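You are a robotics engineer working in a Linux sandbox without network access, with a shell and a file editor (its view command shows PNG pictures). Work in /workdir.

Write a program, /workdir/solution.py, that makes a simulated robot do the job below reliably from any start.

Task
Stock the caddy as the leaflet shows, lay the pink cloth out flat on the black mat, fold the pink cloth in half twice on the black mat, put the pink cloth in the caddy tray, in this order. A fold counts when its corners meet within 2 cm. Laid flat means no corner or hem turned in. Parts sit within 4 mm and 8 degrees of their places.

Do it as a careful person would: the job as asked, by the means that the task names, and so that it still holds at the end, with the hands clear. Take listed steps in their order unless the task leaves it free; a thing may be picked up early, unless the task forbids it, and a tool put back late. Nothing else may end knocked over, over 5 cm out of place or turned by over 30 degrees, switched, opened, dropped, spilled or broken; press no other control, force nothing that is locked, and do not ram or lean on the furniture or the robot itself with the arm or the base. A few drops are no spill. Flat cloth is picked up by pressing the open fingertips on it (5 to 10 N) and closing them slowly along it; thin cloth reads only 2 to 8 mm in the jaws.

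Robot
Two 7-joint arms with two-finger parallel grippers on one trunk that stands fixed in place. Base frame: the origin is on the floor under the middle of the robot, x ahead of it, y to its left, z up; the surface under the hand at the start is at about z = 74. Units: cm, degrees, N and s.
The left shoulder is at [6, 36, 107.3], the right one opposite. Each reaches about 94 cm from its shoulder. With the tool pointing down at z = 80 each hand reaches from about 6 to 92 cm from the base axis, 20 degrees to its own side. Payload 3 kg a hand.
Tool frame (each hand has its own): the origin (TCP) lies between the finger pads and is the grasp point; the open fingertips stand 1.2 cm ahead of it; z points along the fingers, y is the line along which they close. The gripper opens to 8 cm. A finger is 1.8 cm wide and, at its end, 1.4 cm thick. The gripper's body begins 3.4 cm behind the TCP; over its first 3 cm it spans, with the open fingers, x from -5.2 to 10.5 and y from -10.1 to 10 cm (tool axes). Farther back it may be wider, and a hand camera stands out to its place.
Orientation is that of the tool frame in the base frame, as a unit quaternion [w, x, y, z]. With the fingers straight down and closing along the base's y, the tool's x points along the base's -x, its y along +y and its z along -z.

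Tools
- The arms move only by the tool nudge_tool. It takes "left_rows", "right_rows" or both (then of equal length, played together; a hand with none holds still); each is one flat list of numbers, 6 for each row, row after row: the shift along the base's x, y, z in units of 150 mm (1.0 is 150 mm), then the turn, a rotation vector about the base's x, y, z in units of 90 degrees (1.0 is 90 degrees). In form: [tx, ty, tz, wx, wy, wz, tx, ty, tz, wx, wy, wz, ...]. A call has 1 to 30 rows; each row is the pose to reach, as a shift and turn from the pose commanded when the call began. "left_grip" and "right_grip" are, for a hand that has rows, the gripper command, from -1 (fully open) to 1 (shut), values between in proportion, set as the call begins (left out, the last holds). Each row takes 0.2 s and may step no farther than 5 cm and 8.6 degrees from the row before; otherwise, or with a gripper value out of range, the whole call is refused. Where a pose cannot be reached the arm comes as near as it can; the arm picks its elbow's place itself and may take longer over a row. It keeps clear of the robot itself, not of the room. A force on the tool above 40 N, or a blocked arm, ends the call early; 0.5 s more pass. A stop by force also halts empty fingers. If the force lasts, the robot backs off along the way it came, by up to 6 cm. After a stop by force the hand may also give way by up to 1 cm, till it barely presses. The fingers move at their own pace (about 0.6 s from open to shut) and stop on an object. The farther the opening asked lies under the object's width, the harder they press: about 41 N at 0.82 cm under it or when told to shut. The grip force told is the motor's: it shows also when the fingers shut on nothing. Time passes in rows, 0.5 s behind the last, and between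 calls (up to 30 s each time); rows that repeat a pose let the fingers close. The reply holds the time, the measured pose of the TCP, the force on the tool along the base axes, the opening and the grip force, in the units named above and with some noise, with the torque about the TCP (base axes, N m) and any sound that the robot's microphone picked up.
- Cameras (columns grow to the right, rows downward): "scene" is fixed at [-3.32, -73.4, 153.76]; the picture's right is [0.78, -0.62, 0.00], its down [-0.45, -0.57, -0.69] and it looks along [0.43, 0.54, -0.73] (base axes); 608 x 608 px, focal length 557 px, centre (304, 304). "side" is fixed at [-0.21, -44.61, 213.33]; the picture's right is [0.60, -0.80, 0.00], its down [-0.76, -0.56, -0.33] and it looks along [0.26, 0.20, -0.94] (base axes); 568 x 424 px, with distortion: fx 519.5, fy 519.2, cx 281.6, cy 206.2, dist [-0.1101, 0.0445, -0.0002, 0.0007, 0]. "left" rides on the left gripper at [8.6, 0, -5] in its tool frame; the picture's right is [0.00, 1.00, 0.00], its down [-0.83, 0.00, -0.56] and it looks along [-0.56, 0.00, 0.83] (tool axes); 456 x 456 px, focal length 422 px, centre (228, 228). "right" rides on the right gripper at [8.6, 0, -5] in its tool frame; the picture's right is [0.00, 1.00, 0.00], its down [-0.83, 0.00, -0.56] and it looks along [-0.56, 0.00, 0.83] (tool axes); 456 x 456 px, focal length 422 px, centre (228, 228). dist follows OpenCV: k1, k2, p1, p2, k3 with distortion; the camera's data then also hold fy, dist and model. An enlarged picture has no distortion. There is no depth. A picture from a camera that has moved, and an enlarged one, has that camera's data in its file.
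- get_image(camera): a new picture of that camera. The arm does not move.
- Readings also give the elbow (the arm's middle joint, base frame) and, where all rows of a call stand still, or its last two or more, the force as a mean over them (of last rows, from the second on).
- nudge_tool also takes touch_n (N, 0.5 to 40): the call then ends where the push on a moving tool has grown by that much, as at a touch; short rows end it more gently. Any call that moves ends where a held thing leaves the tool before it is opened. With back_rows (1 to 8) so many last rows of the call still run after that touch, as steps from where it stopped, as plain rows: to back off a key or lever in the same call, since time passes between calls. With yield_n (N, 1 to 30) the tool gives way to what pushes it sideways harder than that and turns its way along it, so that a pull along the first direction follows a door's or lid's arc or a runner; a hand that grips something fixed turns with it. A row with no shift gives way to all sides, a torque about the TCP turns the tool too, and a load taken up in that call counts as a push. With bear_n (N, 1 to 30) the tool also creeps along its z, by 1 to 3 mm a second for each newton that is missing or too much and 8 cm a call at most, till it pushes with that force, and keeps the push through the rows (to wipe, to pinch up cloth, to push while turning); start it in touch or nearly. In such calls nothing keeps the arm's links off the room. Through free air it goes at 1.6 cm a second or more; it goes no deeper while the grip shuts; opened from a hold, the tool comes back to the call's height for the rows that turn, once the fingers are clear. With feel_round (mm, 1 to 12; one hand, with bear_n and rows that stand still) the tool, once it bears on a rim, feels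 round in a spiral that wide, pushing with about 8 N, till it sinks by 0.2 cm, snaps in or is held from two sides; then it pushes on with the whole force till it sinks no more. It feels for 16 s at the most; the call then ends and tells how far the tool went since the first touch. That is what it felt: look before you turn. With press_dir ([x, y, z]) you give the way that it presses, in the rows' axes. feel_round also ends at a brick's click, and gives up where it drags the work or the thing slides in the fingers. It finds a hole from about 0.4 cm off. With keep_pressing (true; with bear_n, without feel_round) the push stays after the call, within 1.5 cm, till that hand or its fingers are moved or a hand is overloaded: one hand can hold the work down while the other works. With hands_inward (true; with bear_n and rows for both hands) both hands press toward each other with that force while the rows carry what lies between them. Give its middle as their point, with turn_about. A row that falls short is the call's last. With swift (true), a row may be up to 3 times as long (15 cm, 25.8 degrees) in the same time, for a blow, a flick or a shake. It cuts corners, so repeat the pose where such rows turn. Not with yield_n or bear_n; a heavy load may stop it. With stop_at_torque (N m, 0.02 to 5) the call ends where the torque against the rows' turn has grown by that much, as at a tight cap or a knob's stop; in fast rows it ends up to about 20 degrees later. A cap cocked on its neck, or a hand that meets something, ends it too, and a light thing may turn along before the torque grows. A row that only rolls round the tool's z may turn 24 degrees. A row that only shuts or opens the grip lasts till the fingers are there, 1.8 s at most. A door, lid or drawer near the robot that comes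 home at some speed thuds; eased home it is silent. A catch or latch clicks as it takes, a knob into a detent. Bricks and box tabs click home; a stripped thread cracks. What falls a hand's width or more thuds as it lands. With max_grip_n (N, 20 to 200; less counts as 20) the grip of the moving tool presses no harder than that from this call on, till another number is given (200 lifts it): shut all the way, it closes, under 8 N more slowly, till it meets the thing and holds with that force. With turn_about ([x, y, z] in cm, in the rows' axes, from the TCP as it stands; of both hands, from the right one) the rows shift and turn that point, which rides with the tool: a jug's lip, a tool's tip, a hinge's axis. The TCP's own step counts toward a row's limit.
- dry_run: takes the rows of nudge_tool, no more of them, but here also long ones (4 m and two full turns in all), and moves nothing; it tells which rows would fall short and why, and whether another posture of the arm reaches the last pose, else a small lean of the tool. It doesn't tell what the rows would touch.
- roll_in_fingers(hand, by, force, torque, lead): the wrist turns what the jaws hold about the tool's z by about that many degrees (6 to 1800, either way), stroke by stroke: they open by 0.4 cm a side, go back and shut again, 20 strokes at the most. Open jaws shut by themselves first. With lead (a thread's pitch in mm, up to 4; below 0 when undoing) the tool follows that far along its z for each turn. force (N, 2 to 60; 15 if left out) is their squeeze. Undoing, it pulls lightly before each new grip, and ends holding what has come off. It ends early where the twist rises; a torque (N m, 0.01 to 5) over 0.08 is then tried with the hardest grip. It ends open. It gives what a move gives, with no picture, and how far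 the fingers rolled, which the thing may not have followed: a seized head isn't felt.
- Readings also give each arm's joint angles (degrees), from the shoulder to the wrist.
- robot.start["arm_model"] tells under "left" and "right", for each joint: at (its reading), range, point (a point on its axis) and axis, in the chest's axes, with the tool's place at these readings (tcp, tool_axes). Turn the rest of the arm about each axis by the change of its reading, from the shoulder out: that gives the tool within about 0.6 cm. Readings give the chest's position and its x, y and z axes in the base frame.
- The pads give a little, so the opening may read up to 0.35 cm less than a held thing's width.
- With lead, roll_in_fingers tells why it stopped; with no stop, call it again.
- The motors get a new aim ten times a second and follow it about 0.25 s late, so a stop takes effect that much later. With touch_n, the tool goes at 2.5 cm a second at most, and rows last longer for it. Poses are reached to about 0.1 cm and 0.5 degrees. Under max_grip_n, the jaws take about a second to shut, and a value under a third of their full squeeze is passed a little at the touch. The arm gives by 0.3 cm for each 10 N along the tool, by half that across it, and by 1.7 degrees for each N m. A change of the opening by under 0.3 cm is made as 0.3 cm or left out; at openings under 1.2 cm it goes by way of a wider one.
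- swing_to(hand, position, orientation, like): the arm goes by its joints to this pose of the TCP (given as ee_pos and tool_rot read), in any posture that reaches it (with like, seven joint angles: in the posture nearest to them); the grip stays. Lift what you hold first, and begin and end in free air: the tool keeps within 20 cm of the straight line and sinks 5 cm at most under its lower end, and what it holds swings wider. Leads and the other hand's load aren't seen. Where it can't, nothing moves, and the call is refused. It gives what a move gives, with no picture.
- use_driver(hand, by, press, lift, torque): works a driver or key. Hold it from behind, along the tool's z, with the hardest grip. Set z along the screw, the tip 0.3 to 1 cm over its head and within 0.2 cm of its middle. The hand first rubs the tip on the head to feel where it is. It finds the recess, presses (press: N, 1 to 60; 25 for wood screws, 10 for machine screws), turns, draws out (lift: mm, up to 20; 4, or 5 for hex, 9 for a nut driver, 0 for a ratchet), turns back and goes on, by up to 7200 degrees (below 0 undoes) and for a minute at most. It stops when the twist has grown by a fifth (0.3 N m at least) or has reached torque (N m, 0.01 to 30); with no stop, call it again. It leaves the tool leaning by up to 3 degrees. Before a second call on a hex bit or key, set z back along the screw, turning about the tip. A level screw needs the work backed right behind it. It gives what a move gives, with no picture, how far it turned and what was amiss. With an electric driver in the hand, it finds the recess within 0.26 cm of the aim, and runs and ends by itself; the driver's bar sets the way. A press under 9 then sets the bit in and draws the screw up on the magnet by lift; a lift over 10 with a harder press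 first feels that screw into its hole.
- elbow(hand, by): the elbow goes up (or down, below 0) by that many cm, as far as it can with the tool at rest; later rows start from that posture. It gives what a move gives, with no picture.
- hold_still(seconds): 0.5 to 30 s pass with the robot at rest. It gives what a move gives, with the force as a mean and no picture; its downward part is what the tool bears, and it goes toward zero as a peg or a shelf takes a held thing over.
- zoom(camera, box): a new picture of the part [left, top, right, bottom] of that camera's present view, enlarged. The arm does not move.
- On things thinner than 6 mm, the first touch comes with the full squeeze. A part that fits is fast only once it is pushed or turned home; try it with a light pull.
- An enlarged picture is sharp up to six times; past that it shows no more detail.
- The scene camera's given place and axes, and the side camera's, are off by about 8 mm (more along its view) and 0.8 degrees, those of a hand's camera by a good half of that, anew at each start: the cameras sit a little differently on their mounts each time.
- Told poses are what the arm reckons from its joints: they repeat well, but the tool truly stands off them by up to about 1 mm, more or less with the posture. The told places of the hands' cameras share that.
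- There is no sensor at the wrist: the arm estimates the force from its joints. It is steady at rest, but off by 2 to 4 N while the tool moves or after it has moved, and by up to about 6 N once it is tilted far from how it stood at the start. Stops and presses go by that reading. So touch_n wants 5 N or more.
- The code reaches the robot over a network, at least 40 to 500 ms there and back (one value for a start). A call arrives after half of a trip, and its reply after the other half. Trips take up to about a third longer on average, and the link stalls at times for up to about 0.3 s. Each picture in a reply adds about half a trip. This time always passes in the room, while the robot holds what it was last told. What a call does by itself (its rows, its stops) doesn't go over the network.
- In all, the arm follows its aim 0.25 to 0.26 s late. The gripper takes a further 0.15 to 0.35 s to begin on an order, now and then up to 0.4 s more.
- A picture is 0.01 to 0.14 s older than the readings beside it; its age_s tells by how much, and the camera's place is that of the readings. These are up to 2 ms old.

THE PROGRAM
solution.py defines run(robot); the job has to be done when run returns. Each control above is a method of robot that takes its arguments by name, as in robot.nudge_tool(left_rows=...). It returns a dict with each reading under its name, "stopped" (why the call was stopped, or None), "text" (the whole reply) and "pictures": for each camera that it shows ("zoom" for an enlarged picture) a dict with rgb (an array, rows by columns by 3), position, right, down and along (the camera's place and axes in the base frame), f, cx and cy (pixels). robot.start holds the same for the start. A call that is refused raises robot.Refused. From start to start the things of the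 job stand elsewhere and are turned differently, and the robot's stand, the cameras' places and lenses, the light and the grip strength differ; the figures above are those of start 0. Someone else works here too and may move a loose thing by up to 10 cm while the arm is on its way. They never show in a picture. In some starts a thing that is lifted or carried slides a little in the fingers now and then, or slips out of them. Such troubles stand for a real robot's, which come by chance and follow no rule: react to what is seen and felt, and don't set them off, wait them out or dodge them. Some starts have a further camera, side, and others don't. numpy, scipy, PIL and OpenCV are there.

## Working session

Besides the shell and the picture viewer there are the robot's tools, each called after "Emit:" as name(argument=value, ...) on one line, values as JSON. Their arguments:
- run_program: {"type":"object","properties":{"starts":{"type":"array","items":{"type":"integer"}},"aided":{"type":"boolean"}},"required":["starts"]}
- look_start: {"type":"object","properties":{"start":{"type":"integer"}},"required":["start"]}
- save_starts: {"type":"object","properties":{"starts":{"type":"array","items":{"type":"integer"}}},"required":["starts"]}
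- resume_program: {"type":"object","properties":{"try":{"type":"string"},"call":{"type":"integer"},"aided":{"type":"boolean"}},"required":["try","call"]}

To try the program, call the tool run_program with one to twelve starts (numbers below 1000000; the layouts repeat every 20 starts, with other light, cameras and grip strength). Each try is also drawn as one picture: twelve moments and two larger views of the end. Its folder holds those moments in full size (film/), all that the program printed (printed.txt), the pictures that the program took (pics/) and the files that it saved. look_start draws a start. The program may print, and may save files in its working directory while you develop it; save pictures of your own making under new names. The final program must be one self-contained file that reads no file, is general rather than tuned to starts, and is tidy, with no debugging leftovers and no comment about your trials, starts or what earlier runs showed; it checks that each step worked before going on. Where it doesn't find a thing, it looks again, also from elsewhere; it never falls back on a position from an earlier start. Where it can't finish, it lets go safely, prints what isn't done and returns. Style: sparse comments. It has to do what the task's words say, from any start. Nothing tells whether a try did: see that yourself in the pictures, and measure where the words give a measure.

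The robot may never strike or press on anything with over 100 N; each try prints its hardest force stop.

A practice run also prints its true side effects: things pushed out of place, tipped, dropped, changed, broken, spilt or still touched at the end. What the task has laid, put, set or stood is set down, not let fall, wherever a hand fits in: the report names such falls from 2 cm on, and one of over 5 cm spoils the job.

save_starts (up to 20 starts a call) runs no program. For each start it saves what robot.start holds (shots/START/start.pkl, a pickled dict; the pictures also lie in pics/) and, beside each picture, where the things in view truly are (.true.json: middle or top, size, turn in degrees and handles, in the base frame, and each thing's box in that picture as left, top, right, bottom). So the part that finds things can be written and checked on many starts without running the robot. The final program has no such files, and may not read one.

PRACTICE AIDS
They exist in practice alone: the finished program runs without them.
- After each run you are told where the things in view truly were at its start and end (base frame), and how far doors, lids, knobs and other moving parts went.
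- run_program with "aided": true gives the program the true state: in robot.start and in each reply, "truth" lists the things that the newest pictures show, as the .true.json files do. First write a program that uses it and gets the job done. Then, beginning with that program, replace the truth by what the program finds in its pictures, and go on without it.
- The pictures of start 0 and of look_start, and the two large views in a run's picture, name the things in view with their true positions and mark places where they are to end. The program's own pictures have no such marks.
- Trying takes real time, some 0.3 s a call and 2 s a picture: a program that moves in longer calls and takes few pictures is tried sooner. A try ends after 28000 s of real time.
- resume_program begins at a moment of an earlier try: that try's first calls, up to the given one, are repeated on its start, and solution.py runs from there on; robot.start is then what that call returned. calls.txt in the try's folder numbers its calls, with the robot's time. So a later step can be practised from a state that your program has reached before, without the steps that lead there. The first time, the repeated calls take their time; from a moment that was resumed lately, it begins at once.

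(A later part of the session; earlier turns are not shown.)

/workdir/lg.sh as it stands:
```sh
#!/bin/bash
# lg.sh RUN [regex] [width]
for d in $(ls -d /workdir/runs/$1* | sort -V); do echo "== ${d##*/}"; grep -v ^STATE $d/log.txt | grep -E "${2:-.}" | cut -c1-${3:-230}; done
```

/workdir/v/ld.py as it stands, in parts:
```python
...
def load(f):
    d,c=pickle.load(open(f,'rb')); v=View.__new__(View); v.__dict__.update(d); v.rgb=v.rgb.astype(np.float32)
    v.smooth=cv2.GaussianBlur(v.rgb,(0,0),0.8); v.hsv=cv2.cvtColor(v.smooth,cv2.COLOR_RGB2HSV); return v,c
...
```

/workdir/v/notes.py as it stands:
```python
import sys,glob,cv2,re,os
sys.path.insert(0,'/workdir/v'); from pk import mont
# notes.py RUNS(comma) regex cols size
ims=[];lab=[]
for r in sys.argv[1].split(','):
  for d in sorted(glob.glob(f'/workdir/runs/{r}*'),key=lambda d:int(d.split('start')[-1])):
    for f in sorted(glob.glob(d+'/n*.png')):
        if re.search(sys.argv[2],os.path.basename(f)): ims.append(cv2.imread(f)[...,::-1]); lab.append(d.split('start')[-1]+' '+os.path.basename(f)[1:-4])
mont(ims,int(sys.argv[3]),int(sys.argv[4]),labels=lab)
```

Emit:
run_program(starts=[0,1,3,6,9,12,13,14], aided=true)

```text
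start 0: the program ran to its end; ended at 400 s after 183 calls; force stops 5, the hardest at 48 N; side effects: none; picture: runs/050_start0/film.png
truly, at the start (base frame, cm): spray bottle middle [41.8, -59.6, 79.7], turned 163.0 degrees; glue stick middle [34.1, -53.5, 78.6], turned 84.0 degrees; oil dropper middle [36.2, -37.7, 78.4], turned -85.0 degrees; tube of nozzle needles middle [34.7, -31.7, 78.3], turned -90.0 degrees; pink cloth middle [56.8, 28.4, 76.0], its own corners [[45.3, 24.0, 74.1], [56.9, 26.7, 74.1], [64.9, 39.3, 74.1], [56.2, 21.8, 74.1]], 25% lying open; black mat top [48.2, -8.0, 74.3], turned -90.0 degrees; caddy tray top [49.7, -44.5, 74.7], turned -90.0 degrees; leaflet middle [81.2, -15.0, 87.3], turned -97.0 degrees; cleaning caddy middle [49.7, -41.8, 75.6], turned -90.0 degrees
truly, at the end (base frame, cm): spray bottle middle [41.8, -59.6, 79.7], turned 163.0 degrees; glue stick middle [34.1, -53.5, 78.6], turned 84.0 degrees; oil dropper middle [36.2, -37.7, 78.4], turned -85.0 degrees; tube of nozzle needles middle [34.7, -31.7, 78.3], turned -90.0 degrees; pink cloth middle [49.9, -45.6, 76.2], its own corners [[56.7, -44.9, 74.8], [59.1, -41.3, 76.3], [50.9, -35.1, 74.9], [55.1, -50.3, 78.1]], 28% lying open; black mat top [48.2, -8.0, 74.3], turned -90.0 degrees; caddy tray top [49.7, -44.5, 74.7], turned -90.0 degrees; cleaning caddy middle [49.7, -41.8, 75.6], turned -90.0 degrees; test cube middle [87.1, -56.7, 75.5], turned -81.0 degrees; leaflet middle [81.2, -15.0, 87.3], turned -97.0 degrees

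start 1: the program ran to its end; ended at 319 s after 146 calls; force stops 1, the hardest at 40 N; side effects: care cloth is still touched; picture: runs/050_start1/film.png
truly, at the start (base frame, cm): spray bottle middle [42.7, -55.5, 79.7], turned 18.0 degrees; glue stick middle [39.0, -36.9, 78.6], turned -156.0 degrees; oil dropper middle [43.9, -47.3, 78.4], turned -82.0 degrees; tube of nozzle needles middle [41.3, -31.5, 78.3], turned -119.0 degrees; pink cloth middle [59.4, 19.9, 75.9], its own corners [[48.9, 15.7, 74.1], [59.9, 17.3, 74.1], [67.9, 30.9, 74.1], [60.0, 13.3, 74.1]], 22% lying open; black mat top [58.2, -8.0, 74.3], turned -90.0 degrees; caddy tray top [59.7, -44.5, 74.7], turned -90.0 degrees; cleaning caddy middle [59.7, -41.8, 75.6], turned -90.0 degrees
truly, at the end (base frame, cm): spray bottle middle [42.7, -55.5, 79.7], turned 18.0 degrees; glue stick middle [39.0, -36.9, 78.6], turned -156.0 degrees; oil dropper middle [43.9, -47.3, 78.4], turned -82.0 degrees; tube of nozzle needles middle [41.3, -31.5, 78.3], turned -119.0 degrees; pink cloth middle [48.3, -6.1, 74.6], its own corners [[34.7, -20.1, 73.8], [39.7, 6.9, 74.3], [62.1, 9.1, 74.7], [61.9, -20.7, 74.8]], 85% lying open; black mat top [58.2, -8.0, 74.3], turned -90.0 degrees; cleaning caddy middle [59.7, -41.8, 75.6], turned -90.0 degrees; leaflet middle [96.1, -16.4, 87.3], turned -90.0 degrees
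FAILED the fingers did not get hold of the cloth

start 3: the program ran to its end; ended at 243 s after 129 calls; force stops 2, the hardest at 40 N; side effects: care cloth is still touched; picture: runs/050_start3/film.png
truly, at the start (base frame, cm): spray bottle middle [52.5, -43.5, 79.7], turned -147.0 degrees; glue stick middle [48.6, -15.5, 78.6], turned 16.0 degrees; oil dropper middle [53.5, -19.9, 78.4], turned -100.0 degrees; tube of nozzle needles middle [57.2, -13.7, 78.3], turned -99.0 degrees; pink cloth middle [67.2, 41.3, 76.0], its own corners [[57.6, 41.5, 74.4], [68.0, 41.2, 74.1], [75.9, 51.1, 74.2], [61.8, 36.9, 74.1]], 21% lying open; black mat top [68.2, 12.0, 74.3], turned -90.0 degrees; caddy tray top [69.7, -24.5, 74.7], turned -90.0 degrees; cleaning caddy middle [69.7, -21.8, 75.6], turned -90.0 degrees
truly, at the end (base frame, cm): spray bottle middle [52.5, -43.5, 79.7], turned -147.0 degrees; glue stick middle [48.6, -15.5, 78.6], turned 16.0 degrees; oil dropper middle [53.5, -19.9, 78.4], turned -100.0 degrees; tube of nozzle needles middle [57.2, -13.7, 78.3], turned -99.0 degrees; pink cloth middle [60.8, 18.1, 74.9], its own corners [[42.5, 10.2, 72.7], [66.3, 8.5, 74.4], [76.5, 28.1, 75.1], [55.9, 31.6, 74.4]], 73% lying open; black mat top [68.2, 12.0, 74.3], turned -90.0 degrees; caddy tray top [69.7, -24.5, 74.7], turned -90.0 degrees; cleaning caddy middle [69.7, -21.8, 75.6], turned -90.0 degrees
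FAILED the fingers did not get hold of the cloth

start 6: the program ran to its end; ended at 557 s after 238 calls; force stops 2, the hardest at 40 N; side effects: care cloth is still touched; picture: runs/050_start6/film.png
truly, at the start (base frame, cm): spray bottle middle [46.5, -42.9, 79.7], turned 93.0 degrees; glue stick middle [41.1, -42.9, 78.6], turned 26.0 degrees; oil dropper middle [44.0, -52.7, 78.4], turned -79.0 degrees; tube of nozzle needles middle [39.2, -36.5, 78.3], turned -99.0 degrees; pink cloth middle [64.7, 13.4, 76.0], its own corners [[52.3, 13.3, 74.3], [62.7, 14.1, 74.1], [76.5, 22.4, 74.3], [61.3, 7.2, 74.9]], 20% lying open; black mat top [58.2, -13.0, 74.3], turned -90.0 degrees; caddy tray top [59.7, -49.5, 74.7], turned -90.0 degrees; cleaning caddy middle [59.7, -46.8, 75.6], turned -90.0 degrees
truly, at the end (base frame, cm): spray bottle middle [46.5, -42.9, 79.7], turned 93.0 degrees; glue stick middle [41.1, -42.9, 78.6], turned 26.0 degrees; oil dropper middle [44.0, -52.7, 78.4], turned -79.0 degrees; tube of nozzle needles middle [39.2, -36.5, 78.3], turned -99.0 degrees; pink cloth middle [52.6, -14.4, 78.7], its own corners [[52.6, -13.5, 74.4], [41.4, -17.5, 74.8], [52.1, 1.6, 74.4], [68.0, -17.2, 77.7]], 46% lying open; black mat top [58.2, -13.0, 74.3], turned -90.0 degrees; caddy tray top [59.7, -49.5, 74.7], turned -90.0 degrees; leaflet middle [87.9, -27.6, 87.3], turned -90.0 degrees; cleaning caddy middle [59.7, -46.8, 75.6], turned -90.0 degrees
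FAILED stopped in row 6 (left hand): the arm was blocked (arm near the other arm); the commanded pose is now the measured one

start 9: the program ran to its end; ended at 391 s after 154 calls; force stops 0; side effects: none; picture: runs/050_start9/film.png
truly, at the start (base frame, cm): spray bottle middle [45.2, -51.1, 79.7], turned 44.0 degrees; glue stick middle [40.4, -20.5, 78.6], turned -13.0 degrees; oil dropper middle [38.7, -30.4, 78.4], turned -101.0 degrees; tube of nozzle needles middle [36.0, -20.5, 78.3], turned -120.0 degrees; pink cloth middle [58.5, 40.2, 76.4], its own corners [[49.0, 34.3, 74.1], [60.3, 38.2, 74.1], [64.1, 51.3, 74.1], [58.3, 34.5, 74.8]], 19% lying open; black mat top [53.2, 7.0, 74.3], turned -90.0 degrees; caddy tray top [54.7, -29.5, 74.7], turned -90.0 degrees; cleaning caddy middle [54.7, -26.8, 75.6], turned -90.0 degrees
truly, at the end (base frame, cm): spray bottle middle [45.2, -51.1, 79.7], turned 44.0 degrees; glue stick middle [40.4, -20.5, 78.6], turned -13.0 degrees; oil dropper middle [38.7, -30.4, 78.4], turned -101.0 degrees; tube of nozzle needles middle [36.0, -20.5, 78.3], turned -120.0 degrees; pink cloth middle [57.0, -30.3, 76.0], its own corners [[60.7, -32.9, 74.8], [62.7, -21.1, 75.1], [62.4, -20.4, 75.3], [66.8, -32.7, 75.8]], 33% lying open; black mat top [53.2, 7.0, 74.3], turned -90.0 degrees; caddy tray top [54.7, -29.5, 74.7], turned -90.0 degrees; cleaning caddy middle [54.7, -26.8, 75.6], turned -90.0 degrees; test cube middle [92.1, -41.7, 75.5], turned -81.0 degrees

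start 12: the program ran to its end; ended at 397 s after 167 calls; force stops 2, the hardest at 40 N; side effects: none; picture: runs/050_start12/film.png
truly, at the start (base frame, cm): spray bottle middle [38.2, -64.5, 79.7], turned 146.0 degrees; glue stick middle [40.2, -55.0, 78.6], turned -172.0 degrees; oil dropper middle [35.8, -53.4, 78.4], turned -114.0 degrees; tube of nozzle needles middle [36.5, -49.0, 78.3], turned -74.0 degrees; pink cloth middle [60.9, 9.3, 76.1], its own corners [[51.3, 3.4, 74.1], [61.1, 7.6, 74.1], [67.9, 20.8, 74.1], [62.4, 3.5, 74.1]], 21% lying open; black mat top [53.2, -23.0, 74.3], turned -90.0 degrees; caddy tray top [54.7, -59.5, 74.7], turned -90.0 degrees; cleaning caddy middle [54.7, -56.8, 75.6], turned -90.0 degrees; leaflet middle [87.8, -26.2, 87.3], turned -78.0 degrees
truly, at the end (base frame, cm): spray bottle middle [38.2, -64.5, 79.7], turned 146.0 degrees; glue stick middle [40.2, -55.0, 78.6], turned -172.0 degrees; oil dropper middle [35.8, -53.4, 78.4], turned -114.0 degrees; tube of nozzle needles middle [36.5, -49.0, 78.3], turned -74.0 degrees; pink cloth middle [55.8, -60.0, 76.0], its own corners [[64.0, -56.7, 75.8], [60.6, -56.8, 75.2], [60.5, -51.3, 76.2], [64.1, -61.9, 77.1]], 24% lying open; black mat top [53.2, -23.0, 74.3], turned -90.0 degrees; caddy tray top [54.7, -59.5, 74.7], turned -90.0 degrees; cleaning caddy middle [54.7, -56.8, 75.6], turned -90.0 degrees; test cube middle [92.1, -71.7, 75.5], turned -81.0 degrees

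start 13: the program ran to its end; ended at 529 s after 235 calls; force stops 1, the hardest at 40 N; side effects: none; picture: runs/050_start13/film.png
truly, at the start (base frame, cm): spray bottle middle [44.6, -65.2, 79.7], turned 99.0 degrees; glue stick middle [38.2, -45.1, 78.6], turned -99.0 degrees; oil dropper middle [37.7, -54.0, 78.4], turned -73.0 degrees; tube of nozzle needles middle [37.0, -39.6, 78.3], turned -63.0 degrees; pink cloth middle [55.7, 14.3, 76.0], its own corners [[43.8, 9.2, 74.1], [55.5, 14.1, 74.1], [62.5, 25.5, 74.1], [55.2, 8.0, 74.1]], 26% lying open; black mat top [53.2, -13.0, 74.3], turned -90.0 degrees; caddy tray top [54.7, -49.5, 74.7], turned -90.0 degrees; cleaning caddy middle [54.7, -46.8, 75.6], turned -90.0 degrees
truly, at the end (base frame, cm): spray bottle middle [44.6, -65.2, 79.7], turned 99.0 degrees; glue stick middle [38.2, -45.1, 78.6], turned -99.0 degrees; oil dropper middle [37.7, -54.0, 78.4], turned -73.0 degrees; tube of nozzle needles middle [37.0, -39.6, 78.3], turned -63.0 degrees; pink cloth middle [56.6, -49.9, 76.4], its own corners [[61.0, -42.9, 77.6], [64.6, -46.5, 75.5], [59.8, -50.2, 74.8], [59.8, -44.3, 75.4]], 28% lying open; black mat top [53.2, -13.0, 74.3], turned -90.0 degrees; caddy tray top [54.7, -49.5, 74.7], turned -90.0 degrees; cleaning caddy middle [54.7, -46.8, 75.6], turned -90.0 degrees; leaflet middle [86.1, -31.5, 87.3], turned -90.0 degrees; test cube middle [92.1, -61.7, 75.5], turned -81.0 degrees

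start 14: the program ran to its end; ended at 324 s after 144 calls; force stops 0; side effects: care cloth is still touched; picture: runs/050_start14/film.png
truly, at the start (base frame, cm): spray bottle middle [46.0, -56.9, 79.7], turned 147.0 degrees; glue stick middle [51.5, -30.4, 78.6], turned -95.0 degrees; oil dropper middle [48.3, -36.9, 78.4], turned -120.0 degrees; tube of nozzle needles middle [52.0, -35.7, 78.3], turned -94.0 degrees; pink cloth middle [69.0, 18.8, 75.9], its own corners [[57.8, 15.3, 74.1], [68.0, 19.2, 74.1], [77.3, 29.7, 74.2], [70.7, 10.1, 74.1]], 27% lying open; black mat top [63.2, -8.0, 74.3], turned -90.0 degrees; caddy tray top [64.7, -44.5, 74.7], turned -90.0 degrees; cleaning caddy middle [64.7, -41.8, 75.6], turned -90.0 degrees
truly, at the end (base frame, cm): spray bottle middle [46.0, -56.9, 79.7], turned 147.0 degrees; glue stick middle [51.5, -30.4, 78.6], turned -95.0 degrees; oil dropper middle [48.3, -36.9, 78.4], turned -120.0 degrees; tube of nozzle needles middle [52.0, -35.7, 78.3], turned -94.0 degrees; pink cloth middle [58.8, -2.5, 80.8], its own corners [[43.0, -3.5, 78.0], [44.6, -0.3, 74.4], [73.8, 1.1, 74.4], [72.0, -6.2, 74.4]], 22% lying open; black mat top [63.2, -8.0, 74.3], turned -90.0 degrees; caddy tray top [64.7, -44.5, 74.7], turned -90.0 degrees; leaflet middle [95.5, -28.3, 87.3], turned -83.0 degrees; cleaning caddy middle [64.7, -41.8, 75.6], turned -90.0 degrees
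FAILED out of reach
```

```bash
cd /workdir; ./lg.sh 050 'FAILED|!|diag|flat|fold|scoop|tray' 330 | sed -E 's/\[\[[^|]*\]\] \[/[/' ; python3 v/notes.py 050 'flat|fold|tray' 8 240
```

```text
== 050_start0
[47] 89 diagonal 37.0 | ([[37.6, -18.6, 102.3], [37.4, 3.7, 83.9], [38.8, 25.1, 103.6], [40.1, 3.6, 87.1]], 0.1, 103.6)
   ! 187.4 stopped in row 1 (right hand): the force on the tool passed its limit at 40
[117] 235 flat area 0.901 [28.6 30.2] | ([[29.6, -20.6, 74.1], [30.1, 8.6, 74.1], [57.9, 8.0, 74.6], [53.5, -18.8, 75.5]], 0.92, 76.1)
   ! reach 239.8 {'left': ([31.0, -6.0, 77.0, -2.0, 15.0, 0.0], [38.0, -6.0, 103.0, -1.0, 0.0, 0.0], 39, [33.6, -0.9, 19.1, 126.6, 0.1, 54.2, 51.7]), 'right': ([56.0, -7.0, 77.0, -2.0, 0.0, 0.0], [51.0, -22.0, 98.0, -1.0, -0.0, 0.0], 50, [75.0, -10.9, -57.3, 140.1, -12.0, 46.5, 27.9])}
   ! reach 311.8 {'left': ([39.0, -13.0, 85.0, 50.0, 0.0, 0.0], [39.0, -13.0, 79.0, 50.0, 0.0, -0.0], 50, [80.3, 36.5, -23.2, 117.2, 26.1, 31.0, 88.9]), 'right': ([59.0, -13.0, 85.0, 50.0, -0.0, 0.0], [59.0, -13.0, 81.0, 50.0, -0.0, -0.0], 49, [-26.3, 46.6, 50.7, 115.7, -53.3, 44.8, 7.9])}
   ! 314.6 stopped in row 8 (left hand): the force on the tool passed its limit at 48 
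   ! 316.4 stopped in row 3 (right hand): the force on the tool passed its limit at 40
   ! 318.4 stopped in row 3 (right hand): the force on the tool passed its limit at 40
[146] 318 fold1 area 0.483 [30.  20.3] | ([[38.5, -0.7, 74.4], [32.9, -0.8, 74.4], [50.3, 4.1, 74.9], [58.8, -10.5, 75.9]], 0.48, 77.8)
   ! 328.9 stopped in row 1 (left hand): the force on the tool passed its limit at 40 
[165] 358 fold2 area 0.333 [15.8 26.8] | ([[52.6, -10.2, 75.8], [47.7, -5.7, 74.8], [41.3, 5.5, 74.6], [47.5, -16.7, 76.6]], 0.33, 77.7)
[176] 380 scooped 0.33 | ([[52.5, -10.4, 75.9], [47.7, -5.6, 74.5], [41.1, 5.4, 74.5], [47.6, -17.0, 76.7]], 0.3, 77.8)
[183] 400 tray | ([[56.7, -44.9, 74.8], [59.1, -41.3, 76.3], [50.9, -35.1, 74.9], [55.1, -50.3, 78.1]], 0.28, 78.9)
== 050_start1
[46] 89 diagonal 37.0 | ([[40.5, -18.9, 103.6], [41.1, 3.2, 84.4], [41.9, 25.0, 103.6], [42.0, -1.0, 91.2]], 0.14, 103.6)
   ! 235.9 stopped in row 5 (right hand): the force on the tool passed its limit at 40
[119] 248 flat area 0.864 [27.7 30.2] | ([[37.2, -21.1, 74.1], [39.4, 7.9, 74.4], [62.7, 9.5, 74.8], [63.0, -19.9, 74.7]], 0.9, 76.9)
   ! reach 253.5 {'left': ([38.0, -6.0, 77.0, 2.0, 15.0, 0.0], [44.0, -6.0, 104.0, 1.0, 0.0, 0.0], 43, [28.9, 5.4, 19.4, 116.9, -2.4, 58.0, 50.4]), 'right': ([62.0, -5.0, 77.0, 2.0, 0.0, 0.0], [53.0, -23.0, 99.0, 1.0, 0.0, 0.0], 55, [109.5, -67.3, -79.7, 130.0, -66.2, 82.9, 59.1])}
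FAILED the fingers did not get hold of the cloth
== 050_start3
   ! 77.2 stopped in row 1 (right hand): the force on the tool passed its limit at 40
   ! 79.2 stopped in row 1 (right hand): the force on the tool passed its limit at 40
[52] 89 diagonal 37.0 | ([[52.0, 0.9, 103.0], [49.3, 16.3, 98.9], [51.3, 43.5, 100.6], [50.1, 23.7, 86.0]], 0.15, 104.9)
   ! reach 138.5 {'left': ([70.0, 31.0, 77.0, -107.0, 0.0, 0.0], [70.0, 31.0, 93.0, -101.0, -1.0, -0.0], 56, [-42.5, 39.1, 55.1, 104.2, -39.4, 57.8, -71.5]), 'right': ([68.0, 23.0, 77.0, 73.0, 0.0, 0.0], [66.0, 18.0, 92.0, 68.0, -0.0, 0.0], 77, [38.0, 70.0, 14.1, 28.9, -13.4, 82.1, -23.1])}
   ! reach 164.1 {'right': ([66.0, 18.0, 75.0, 68.0, -0.0, 0.0], [65.0, 18.0, 78.0, 68.0, -0.0, -0.0], 73, [42.0, 79.9, 0.3, 31.2, -0.5, 69.1, -25.7])}
FAILED the fingers did not get hold of the cloth
== 050_start6
[45] 87 diagonal 37.0 | ([[40.2, -18.5, 101.8], [39.8, 4.6, 83.3], [42.1, 24.2, 103.3], [39.4, -1.2, 98.1]], 0.17, 104.3)
FAILED the fingers did not get hold of the cloth
   ! 243.5 stopped in row 1 (right hand): the force on the tool passed its limit at 40
[112] 254 diagonal 37.0 | ([[39.6, -17.4, 102.7], [43.0, 2.2, 84.2], [43.7, 25.2, 100.5], [42.3, 6.4, 91.7]], 0.14, 103.5)
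   ! 407.2 stopped in row 6 (right hand): the force on the tool passed its limit at 40
[187] 418 flat area 0.935 [29.9 29.8] | ([[34.7, -24.0, 74.1], [37.8, 3.3, 74.1], [65.8, 3.9, 74.4], [63.9, -25.2, 74.4]], 0.97, 75.2)
   ! reach 424.1 {'left': ([38.0, -10.0, 77.0, -2.0, 15.0, 0.0], [44.0, -10.0, 104.0, -1.0, 1.0, -0.0], 45, [49.1, 8.7, 2.0, 112.5, -1.6, 57.8, 50.4]), 'right': ([63.0, -11.0, 77.0, -2.0, 0.0, 0.0], [54.0, -28.0, 99.0, -1.0, -0.0, 0.0], 55, [103.4, -66.1, -79.8, 130.1, -65.3, 82.1, 55.1])}
   ! reach 511.4 {'left': ([58.0, -11.0, 102.0, 0.0, -14.0, 0.0], [46.0, -18.0, 91.0, 57.0, 1.0, 0.0], 67, [60.2, 31.3, -7.2, 98.9, 3.1, 50.6, 109.2]), 'right': ([42.0, -53.0, 110.0, 0.0, 0.0, 0.0], [66.0, -18.0, 91.0, 58.0, -0.0, 0.0], 39, [134.4, -71.4, -96.6, 103.2, -73.0, 79.9, -2.8])}
   ! reach 513.5 {'left': ([55.0, -10.0, 108.0, 0.0, -18.0, 0.0], [46.0, -18.0, 91.0, 57.0, 1.0, -0.0], 68, [60.2, 31.2, -7.2, 98.9, 3.1, 50.7, 109.2]), 'right': ([42.0, -52.0, 110.0, 0.0, 0.0, 0.0], [66.0, -18.0, 91.0, 58.0, -0.0, 0.0], 39, [134.4, -71.4, -96.7, 103.2, -73.0, 79.9, -2.8])}
   ! reach 515.0 {'left': ([52.0, -11.0, 114.0, 0.0, -14.0, 0.0], [46.0, -18.0, 91.0, 57.0, 1.0, -0.0], 67, [60.2, 31.2, -7.2, 98.9, 3.1, 50.7, 109.2]), 'right': ([42.0, -53.0, 110.0, 0.0, 0.0, 0.0], [66.0, -18.0, 91.0, 58.0, -0.0, 0.0], 39, [134.4, -71.4, -96.7, 103.2, -73.0, 79.9, -2.8])}
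[224] 515 fold1 area 0.499 [25.6 25.6] | ([[53.6, -8.4, 74.4], [39.6, -11.6, 75.0], [55.2, 2.5, 74.4], [71.4, -11.0, 74.4]], 0.55, 78.0)
   ! reach 519.6 {'left': ([60.0, -4.0, 77.0, -134.0, 15.0, 0.0], [46.0, -17.0, 91.0, 50.0, 2.0, 0.0], 60, [83.3, 36.5, -34.9, 98.3, 22.8, 53.4, 89.8]), 'right': ([46.0, -19.0, 77.0, 46.0, 8.0, 0.0], [66.0, -18.0, 91.0, 57.0, -0.0, 0.0], 34, [134.4, -71.4, -96.7, 103.2, -72.9, 79.9, -2.3])}
   ! 556.4 stopped in row 6 (left hand): the arm was blocked (arm near the other arm);
FAILED stopped in row 6 (left hand): the arm was blocked (arm near the other arm); the commanded pose is now the measured one
== 050_start9
[45] 101 diagonal 37.0 | ([[39.1, -4.1, 103.7], [38.4, 16.1, 86.0], [38.6, 38.7, 103.9], [40.2, 16.9, 87.6]], 0.11, 103.9)
[109] 268 flat area 0.991 [30.4 30.4] | ([[36.4, -7.8, 75.0], [34.6, 21.6, 74.1], [63.6, 23.1, 74.6], [64.6, -4.5, 76.0]], 0.99, 76.0)
[121] 303 fold1 area 0.509 [30.8 15.6] | ([[38.9, 15.2, 74.4], [39.0, 15.5, 74.5], [68.3, 15.5, 75.4], [67.7, 15.3, 74.4]], 0.52, 75.5)
[136] 344 fold2 area 0.342 [21.  20.8] | ([[54.9, 2.7, 74.4], [57.0, 15.1, 74.6], [57.4, 15.4, 74.7], [62.1, 0.9, 75.4]], 0.33, 78.5)
[147] 369 scooped 0.21 | ([[54.9, 2.7, 74.4], [56.5, 15.2, 74.4], [56.9, 15.4, 74.5], [62.1, 1.5, 75.4]], 0.29, 78.4)
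[154] 390 tray | ([[60.7, -32.9, 74.8], [62.7, -21.1, 75.1], [62.4, -20.4, 75.3], [66.8, -32.7, 75.8]], 0.33, 80.0)
== 050_start12
[46] 99 diagonal 37.0 | ([[38.8, -19.8, 103.6], [37.5, 2.3, 84.5], [38.8, 24.0, 103.5], [37.5, -4.3, 102.4]], 0.15, 103.6)
   ! 210.2 stopped in row 1 (right hand): the force on the tool passed its limit at 40
   ! 212.4 stopped in row 1 (right hand): the force on the tool passed its limit at 40
[114] 262 flat area 0.891 [29.4 30.3] | ([[32.2, -33.4, 74.1], [34.7, -4.7, 74.2], [63.9, -6.3, 74.5], [60.0, -31.7, 74.4]], 0.91, 75.9)
[132] 310 fold1 area 0.472 [29.6 16.3] | ([[40.2, -13.5, 74.8], [39.1, -16.2, 74.4], [68.0, -13.3, 74.4], [67.2, -18.7, 75.6]], 0.49, 77.1)
[149] 353 fold2 area 0.301 [19.3 20.1] | ([[55.7, -21.2, 74.4], [57.0, -16.6, 74.6], [55.8, -12.7, 74.4], [62.9, -26.1, 74.9]], 0.32, 77.9)
[160] 375 scooped 0.3 | ([[55.7, -21.2, 74.4], [57.0, -16.6, 74.5], [55.7, -12.9, 74.4], [62.8, -26.0, 74.9]], 0.3, 77.5)
[167] 396 tray | ([[64.0, -56.7, 75.8], [60.6, -56.8, 75.2], [60.5, -51.3, 76.2], [64.1, -61.9, 77.1]], 0.24, 78.7)
== 050_start13
[45] 94 diagonal 35.66 | ([[37.9, -15.7, 101.7], [38.9, -0.1, 89.4], [38.6, 24.8, 101.7], [40.7, 0.2, 88.7]], 0.11, 103.9)
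   ! reach 109.6 {'left': ([50.0, 0.0, 78.0, -1.0, 0.0, 0.0], [49.0, 3.0, 94.0, -1.0, -14.0, 0.0], 48, [30.4, 13.7, 5.1, 118.8, 8.0, 59.6, 30.0])}
   ! reach 111.3 {'left': ([49.0, 3.0, 75.0, -1.0, -14.0, 0.0], [49.0, 3.0, 93.0, -1.0, -14.0, 0.0], 51, [30.4, 14.5, 5.1, 119.1, 8.0, 58.4, 29.9])}
   ! reach 119.2 {'left': ([49.0, 3.0, 75.0, -1.0, -14.0, 0.0], [49.0, 3.0, 93.0, -1.0, -14.0, 0.0], 51, [30.3, 14.6, 5.2, 119.1, 8.0, 58.4, 30.0])}
   ! reach 127.3 {'left': ([49.0, 3.0, 75.0, -1.0, -14.0, 0.0], [49.0, 3.0, 93.0, -1.0, -14.0, 0.0], 51, [30.2, 14.6, 5.3, 119.1, 8.0, 58.5, 30.0])}
FAILED the fingers did not get hold of the cloth
[109] 242 diagonal 37.0 | ([[39.3, 25.0, 105.6], [37.7, 4.8, 92.0], [37.2, -18.8, 103.0], [35.4, 5.3, 90.0]], 0.12, 105.6)
   ! 394.7 stopped in row 8 (right hand): the force on the tool passed its limit at 40
[184] 407 flat area 0.728 [27.2 28.3] | ([[58.7, 1.3, 74.4], [61.2, -21.1, 74.4], [33.8, -23.4, 74.2], [35.9, 3.8, 75.8]], 0.74, 77.6)
[200] 444 fold1 area 0.497 [28.  17.6] | ([[66.0, -2.2, 74.8], [65.7, -11.1, 75.0], [41.6, -11.5, 76.8], [38.0, -5.6, 75.7]], 0.52, 77.4)
[217] 485 fold2 area 0.328 [16.7 23.1] | ([[54.3, -1.4, 74.9], [58.2, -22.1, 76.9], [56.9, -11.6, 74.7], [57.7, -4.4, 74.4]], 0.33, 78.9)
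[228] 508 scooped 0.22 | ([[54.3, -1.5, 74.5], [58.1, -22.0, 77.1], [56.9, -11.6, 74.7], [57.7, -4.4, 74.4]], 0.31, 78.8)
[235] 529 tray | ([[61.0, -42.9, 77.6], [64.6, -46.5, 75.5], [59.8, -50.2, 74.8], [59.8, -44.3, 75.4]], 0.28, 80.3)
== 050_start14
[59] 131 diagonal 37.0 | ([[45.5, -19.1, 102.6], [44.6, 3.2, 84.6], [47.3, 23.9, 101.1], [45.6, 4.4, 86.9]], 0.12, 103.8)
[125] 286 flat area 0.970 [30.1 30.3] | ([[45.4, -24.1, 74.6], [40.8, 4.3, 74.5], [69.5, 8.8, 74.4], [74.8, -20.3, 74.4]], 0.99, 75.2)
   ! reach 323.7 {'left': ([48.0, 4.0, 93.0, -0.0, 15.0, 0.0], [47.0, -3.0, 89.0, 4.0, 14.0, -0.0], 40, [38.2, 15.5, 6.0, 130.1, -27.4, 27.1, 71.9]), 'right': ([75.0, 4.0, 93.0, -0.0, 3.0, 2.0], [73.0, -2.0, 88.0, 5.0, 1.0, 1.0], 69, [163.8, -87.1, -91.6, 71.7, -87.4, 88.3, 50.0])}
FAILED out of reach
```

View /workdir/v/m.png

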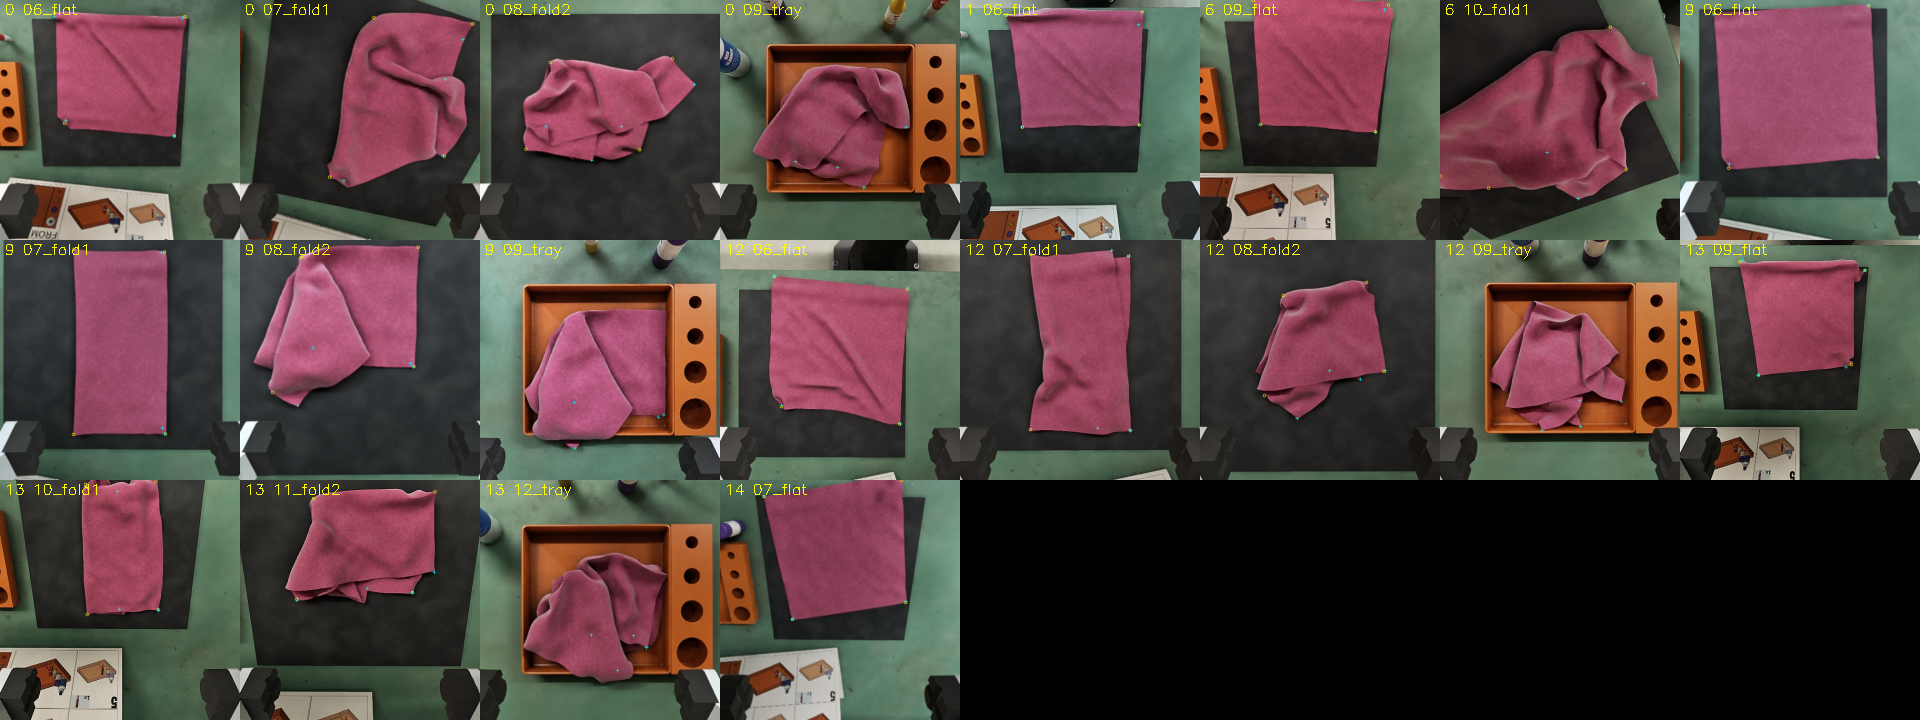

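```bash
cd /workdir; python3 v/notes.py 050 'tri|laid' 8 240; grep -h -A3 -B3 "reach 109.6" runs/050_start13/log.txt | cut -c1-200; python3 -c "
import pickle;r,m=pickle.load(open('/workdir/runs/049_start0/rec.pkl','rb'));print(type(m['left']),str(m['left'])[:300])"
```

```text
   pinch {'right': ([41.5, -9.9, 76.5, 77.5, 0.0, 0.0], 0.42)}
[45] 94 diagonal 35.66 | ([[37.9, -15.7, 101.7], [38.9, -0.1, 89.4], [38.6, 24.8, 101.7], [40.7, 0.2, 88.7]], 0.11, 103.9)
[51] 107 triangle area 0.206 [46.1  0.4] | ([[60.0, -15.2, 75.9], [47.7, -0.8, 74.6], [60.4, 20.4, 74.1], [46.2, 0.3, 74.4]], 0.34, 78.4)
   ! reach 109.6 {'left': ([50.0, 0.0, 78.0, -1.0, 0.0, 0.0], [49.0, 3.0, 94.0, -1.0, -14.0, 0.0], 48, [30.4, 13.7, 5.1, 118.8, 8.0, 59.6, 30.0])}
   ! reach 111.3 {'left': ([49.0, 3.0, 75.0, -1.0, -14.0, 0.0], [49.0, 3.0, 93.0, -1.0, -14.0, 0.0], 51, [30.4, 14.5, 5.1, 119.1, 8.0, 58.4, 29.9])}
   ! reach 119.2 {'left': ([49.0, 3.0, 75.0, -1.0, -14.0, 0.0], [49.0, 3.0, 93.0, -1.0, -14.0, 0.0], 51, [30.3, 14.6, 5.2, 119.1, 8.0, 58.4, 30.0])}
   ! reach 127.3 {'left': ([49.0, 3.0, 75.0, -1.0, -14.0, 0.0], [49.0, 3.0, 93.0, -1.0, -14.0, 0.0], 51, [30.2, 14.6, 5.3, 119.1, 8.0, 58.5, 30.0])}
<class 'dict'> {'at': [28.04, 19.49, 6.01, 95.4, -2.21, 65.23, 34.67], 'range': [[-164.0, 164.0], [-99.0, 99.0], [-164.0, 164.0], [6.0, 174.0], [-164.0, 164.0], [-33.0, 179.0], [-209.0, 119.0]], 'point': [[6.0, 36.0, 0.0], [6.0, 36.0, 0.0], [15.31, 31.04, 29.79], [21.73, 26.65, 27.05], [53.44, 5.13, 18.44], [53.44
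```

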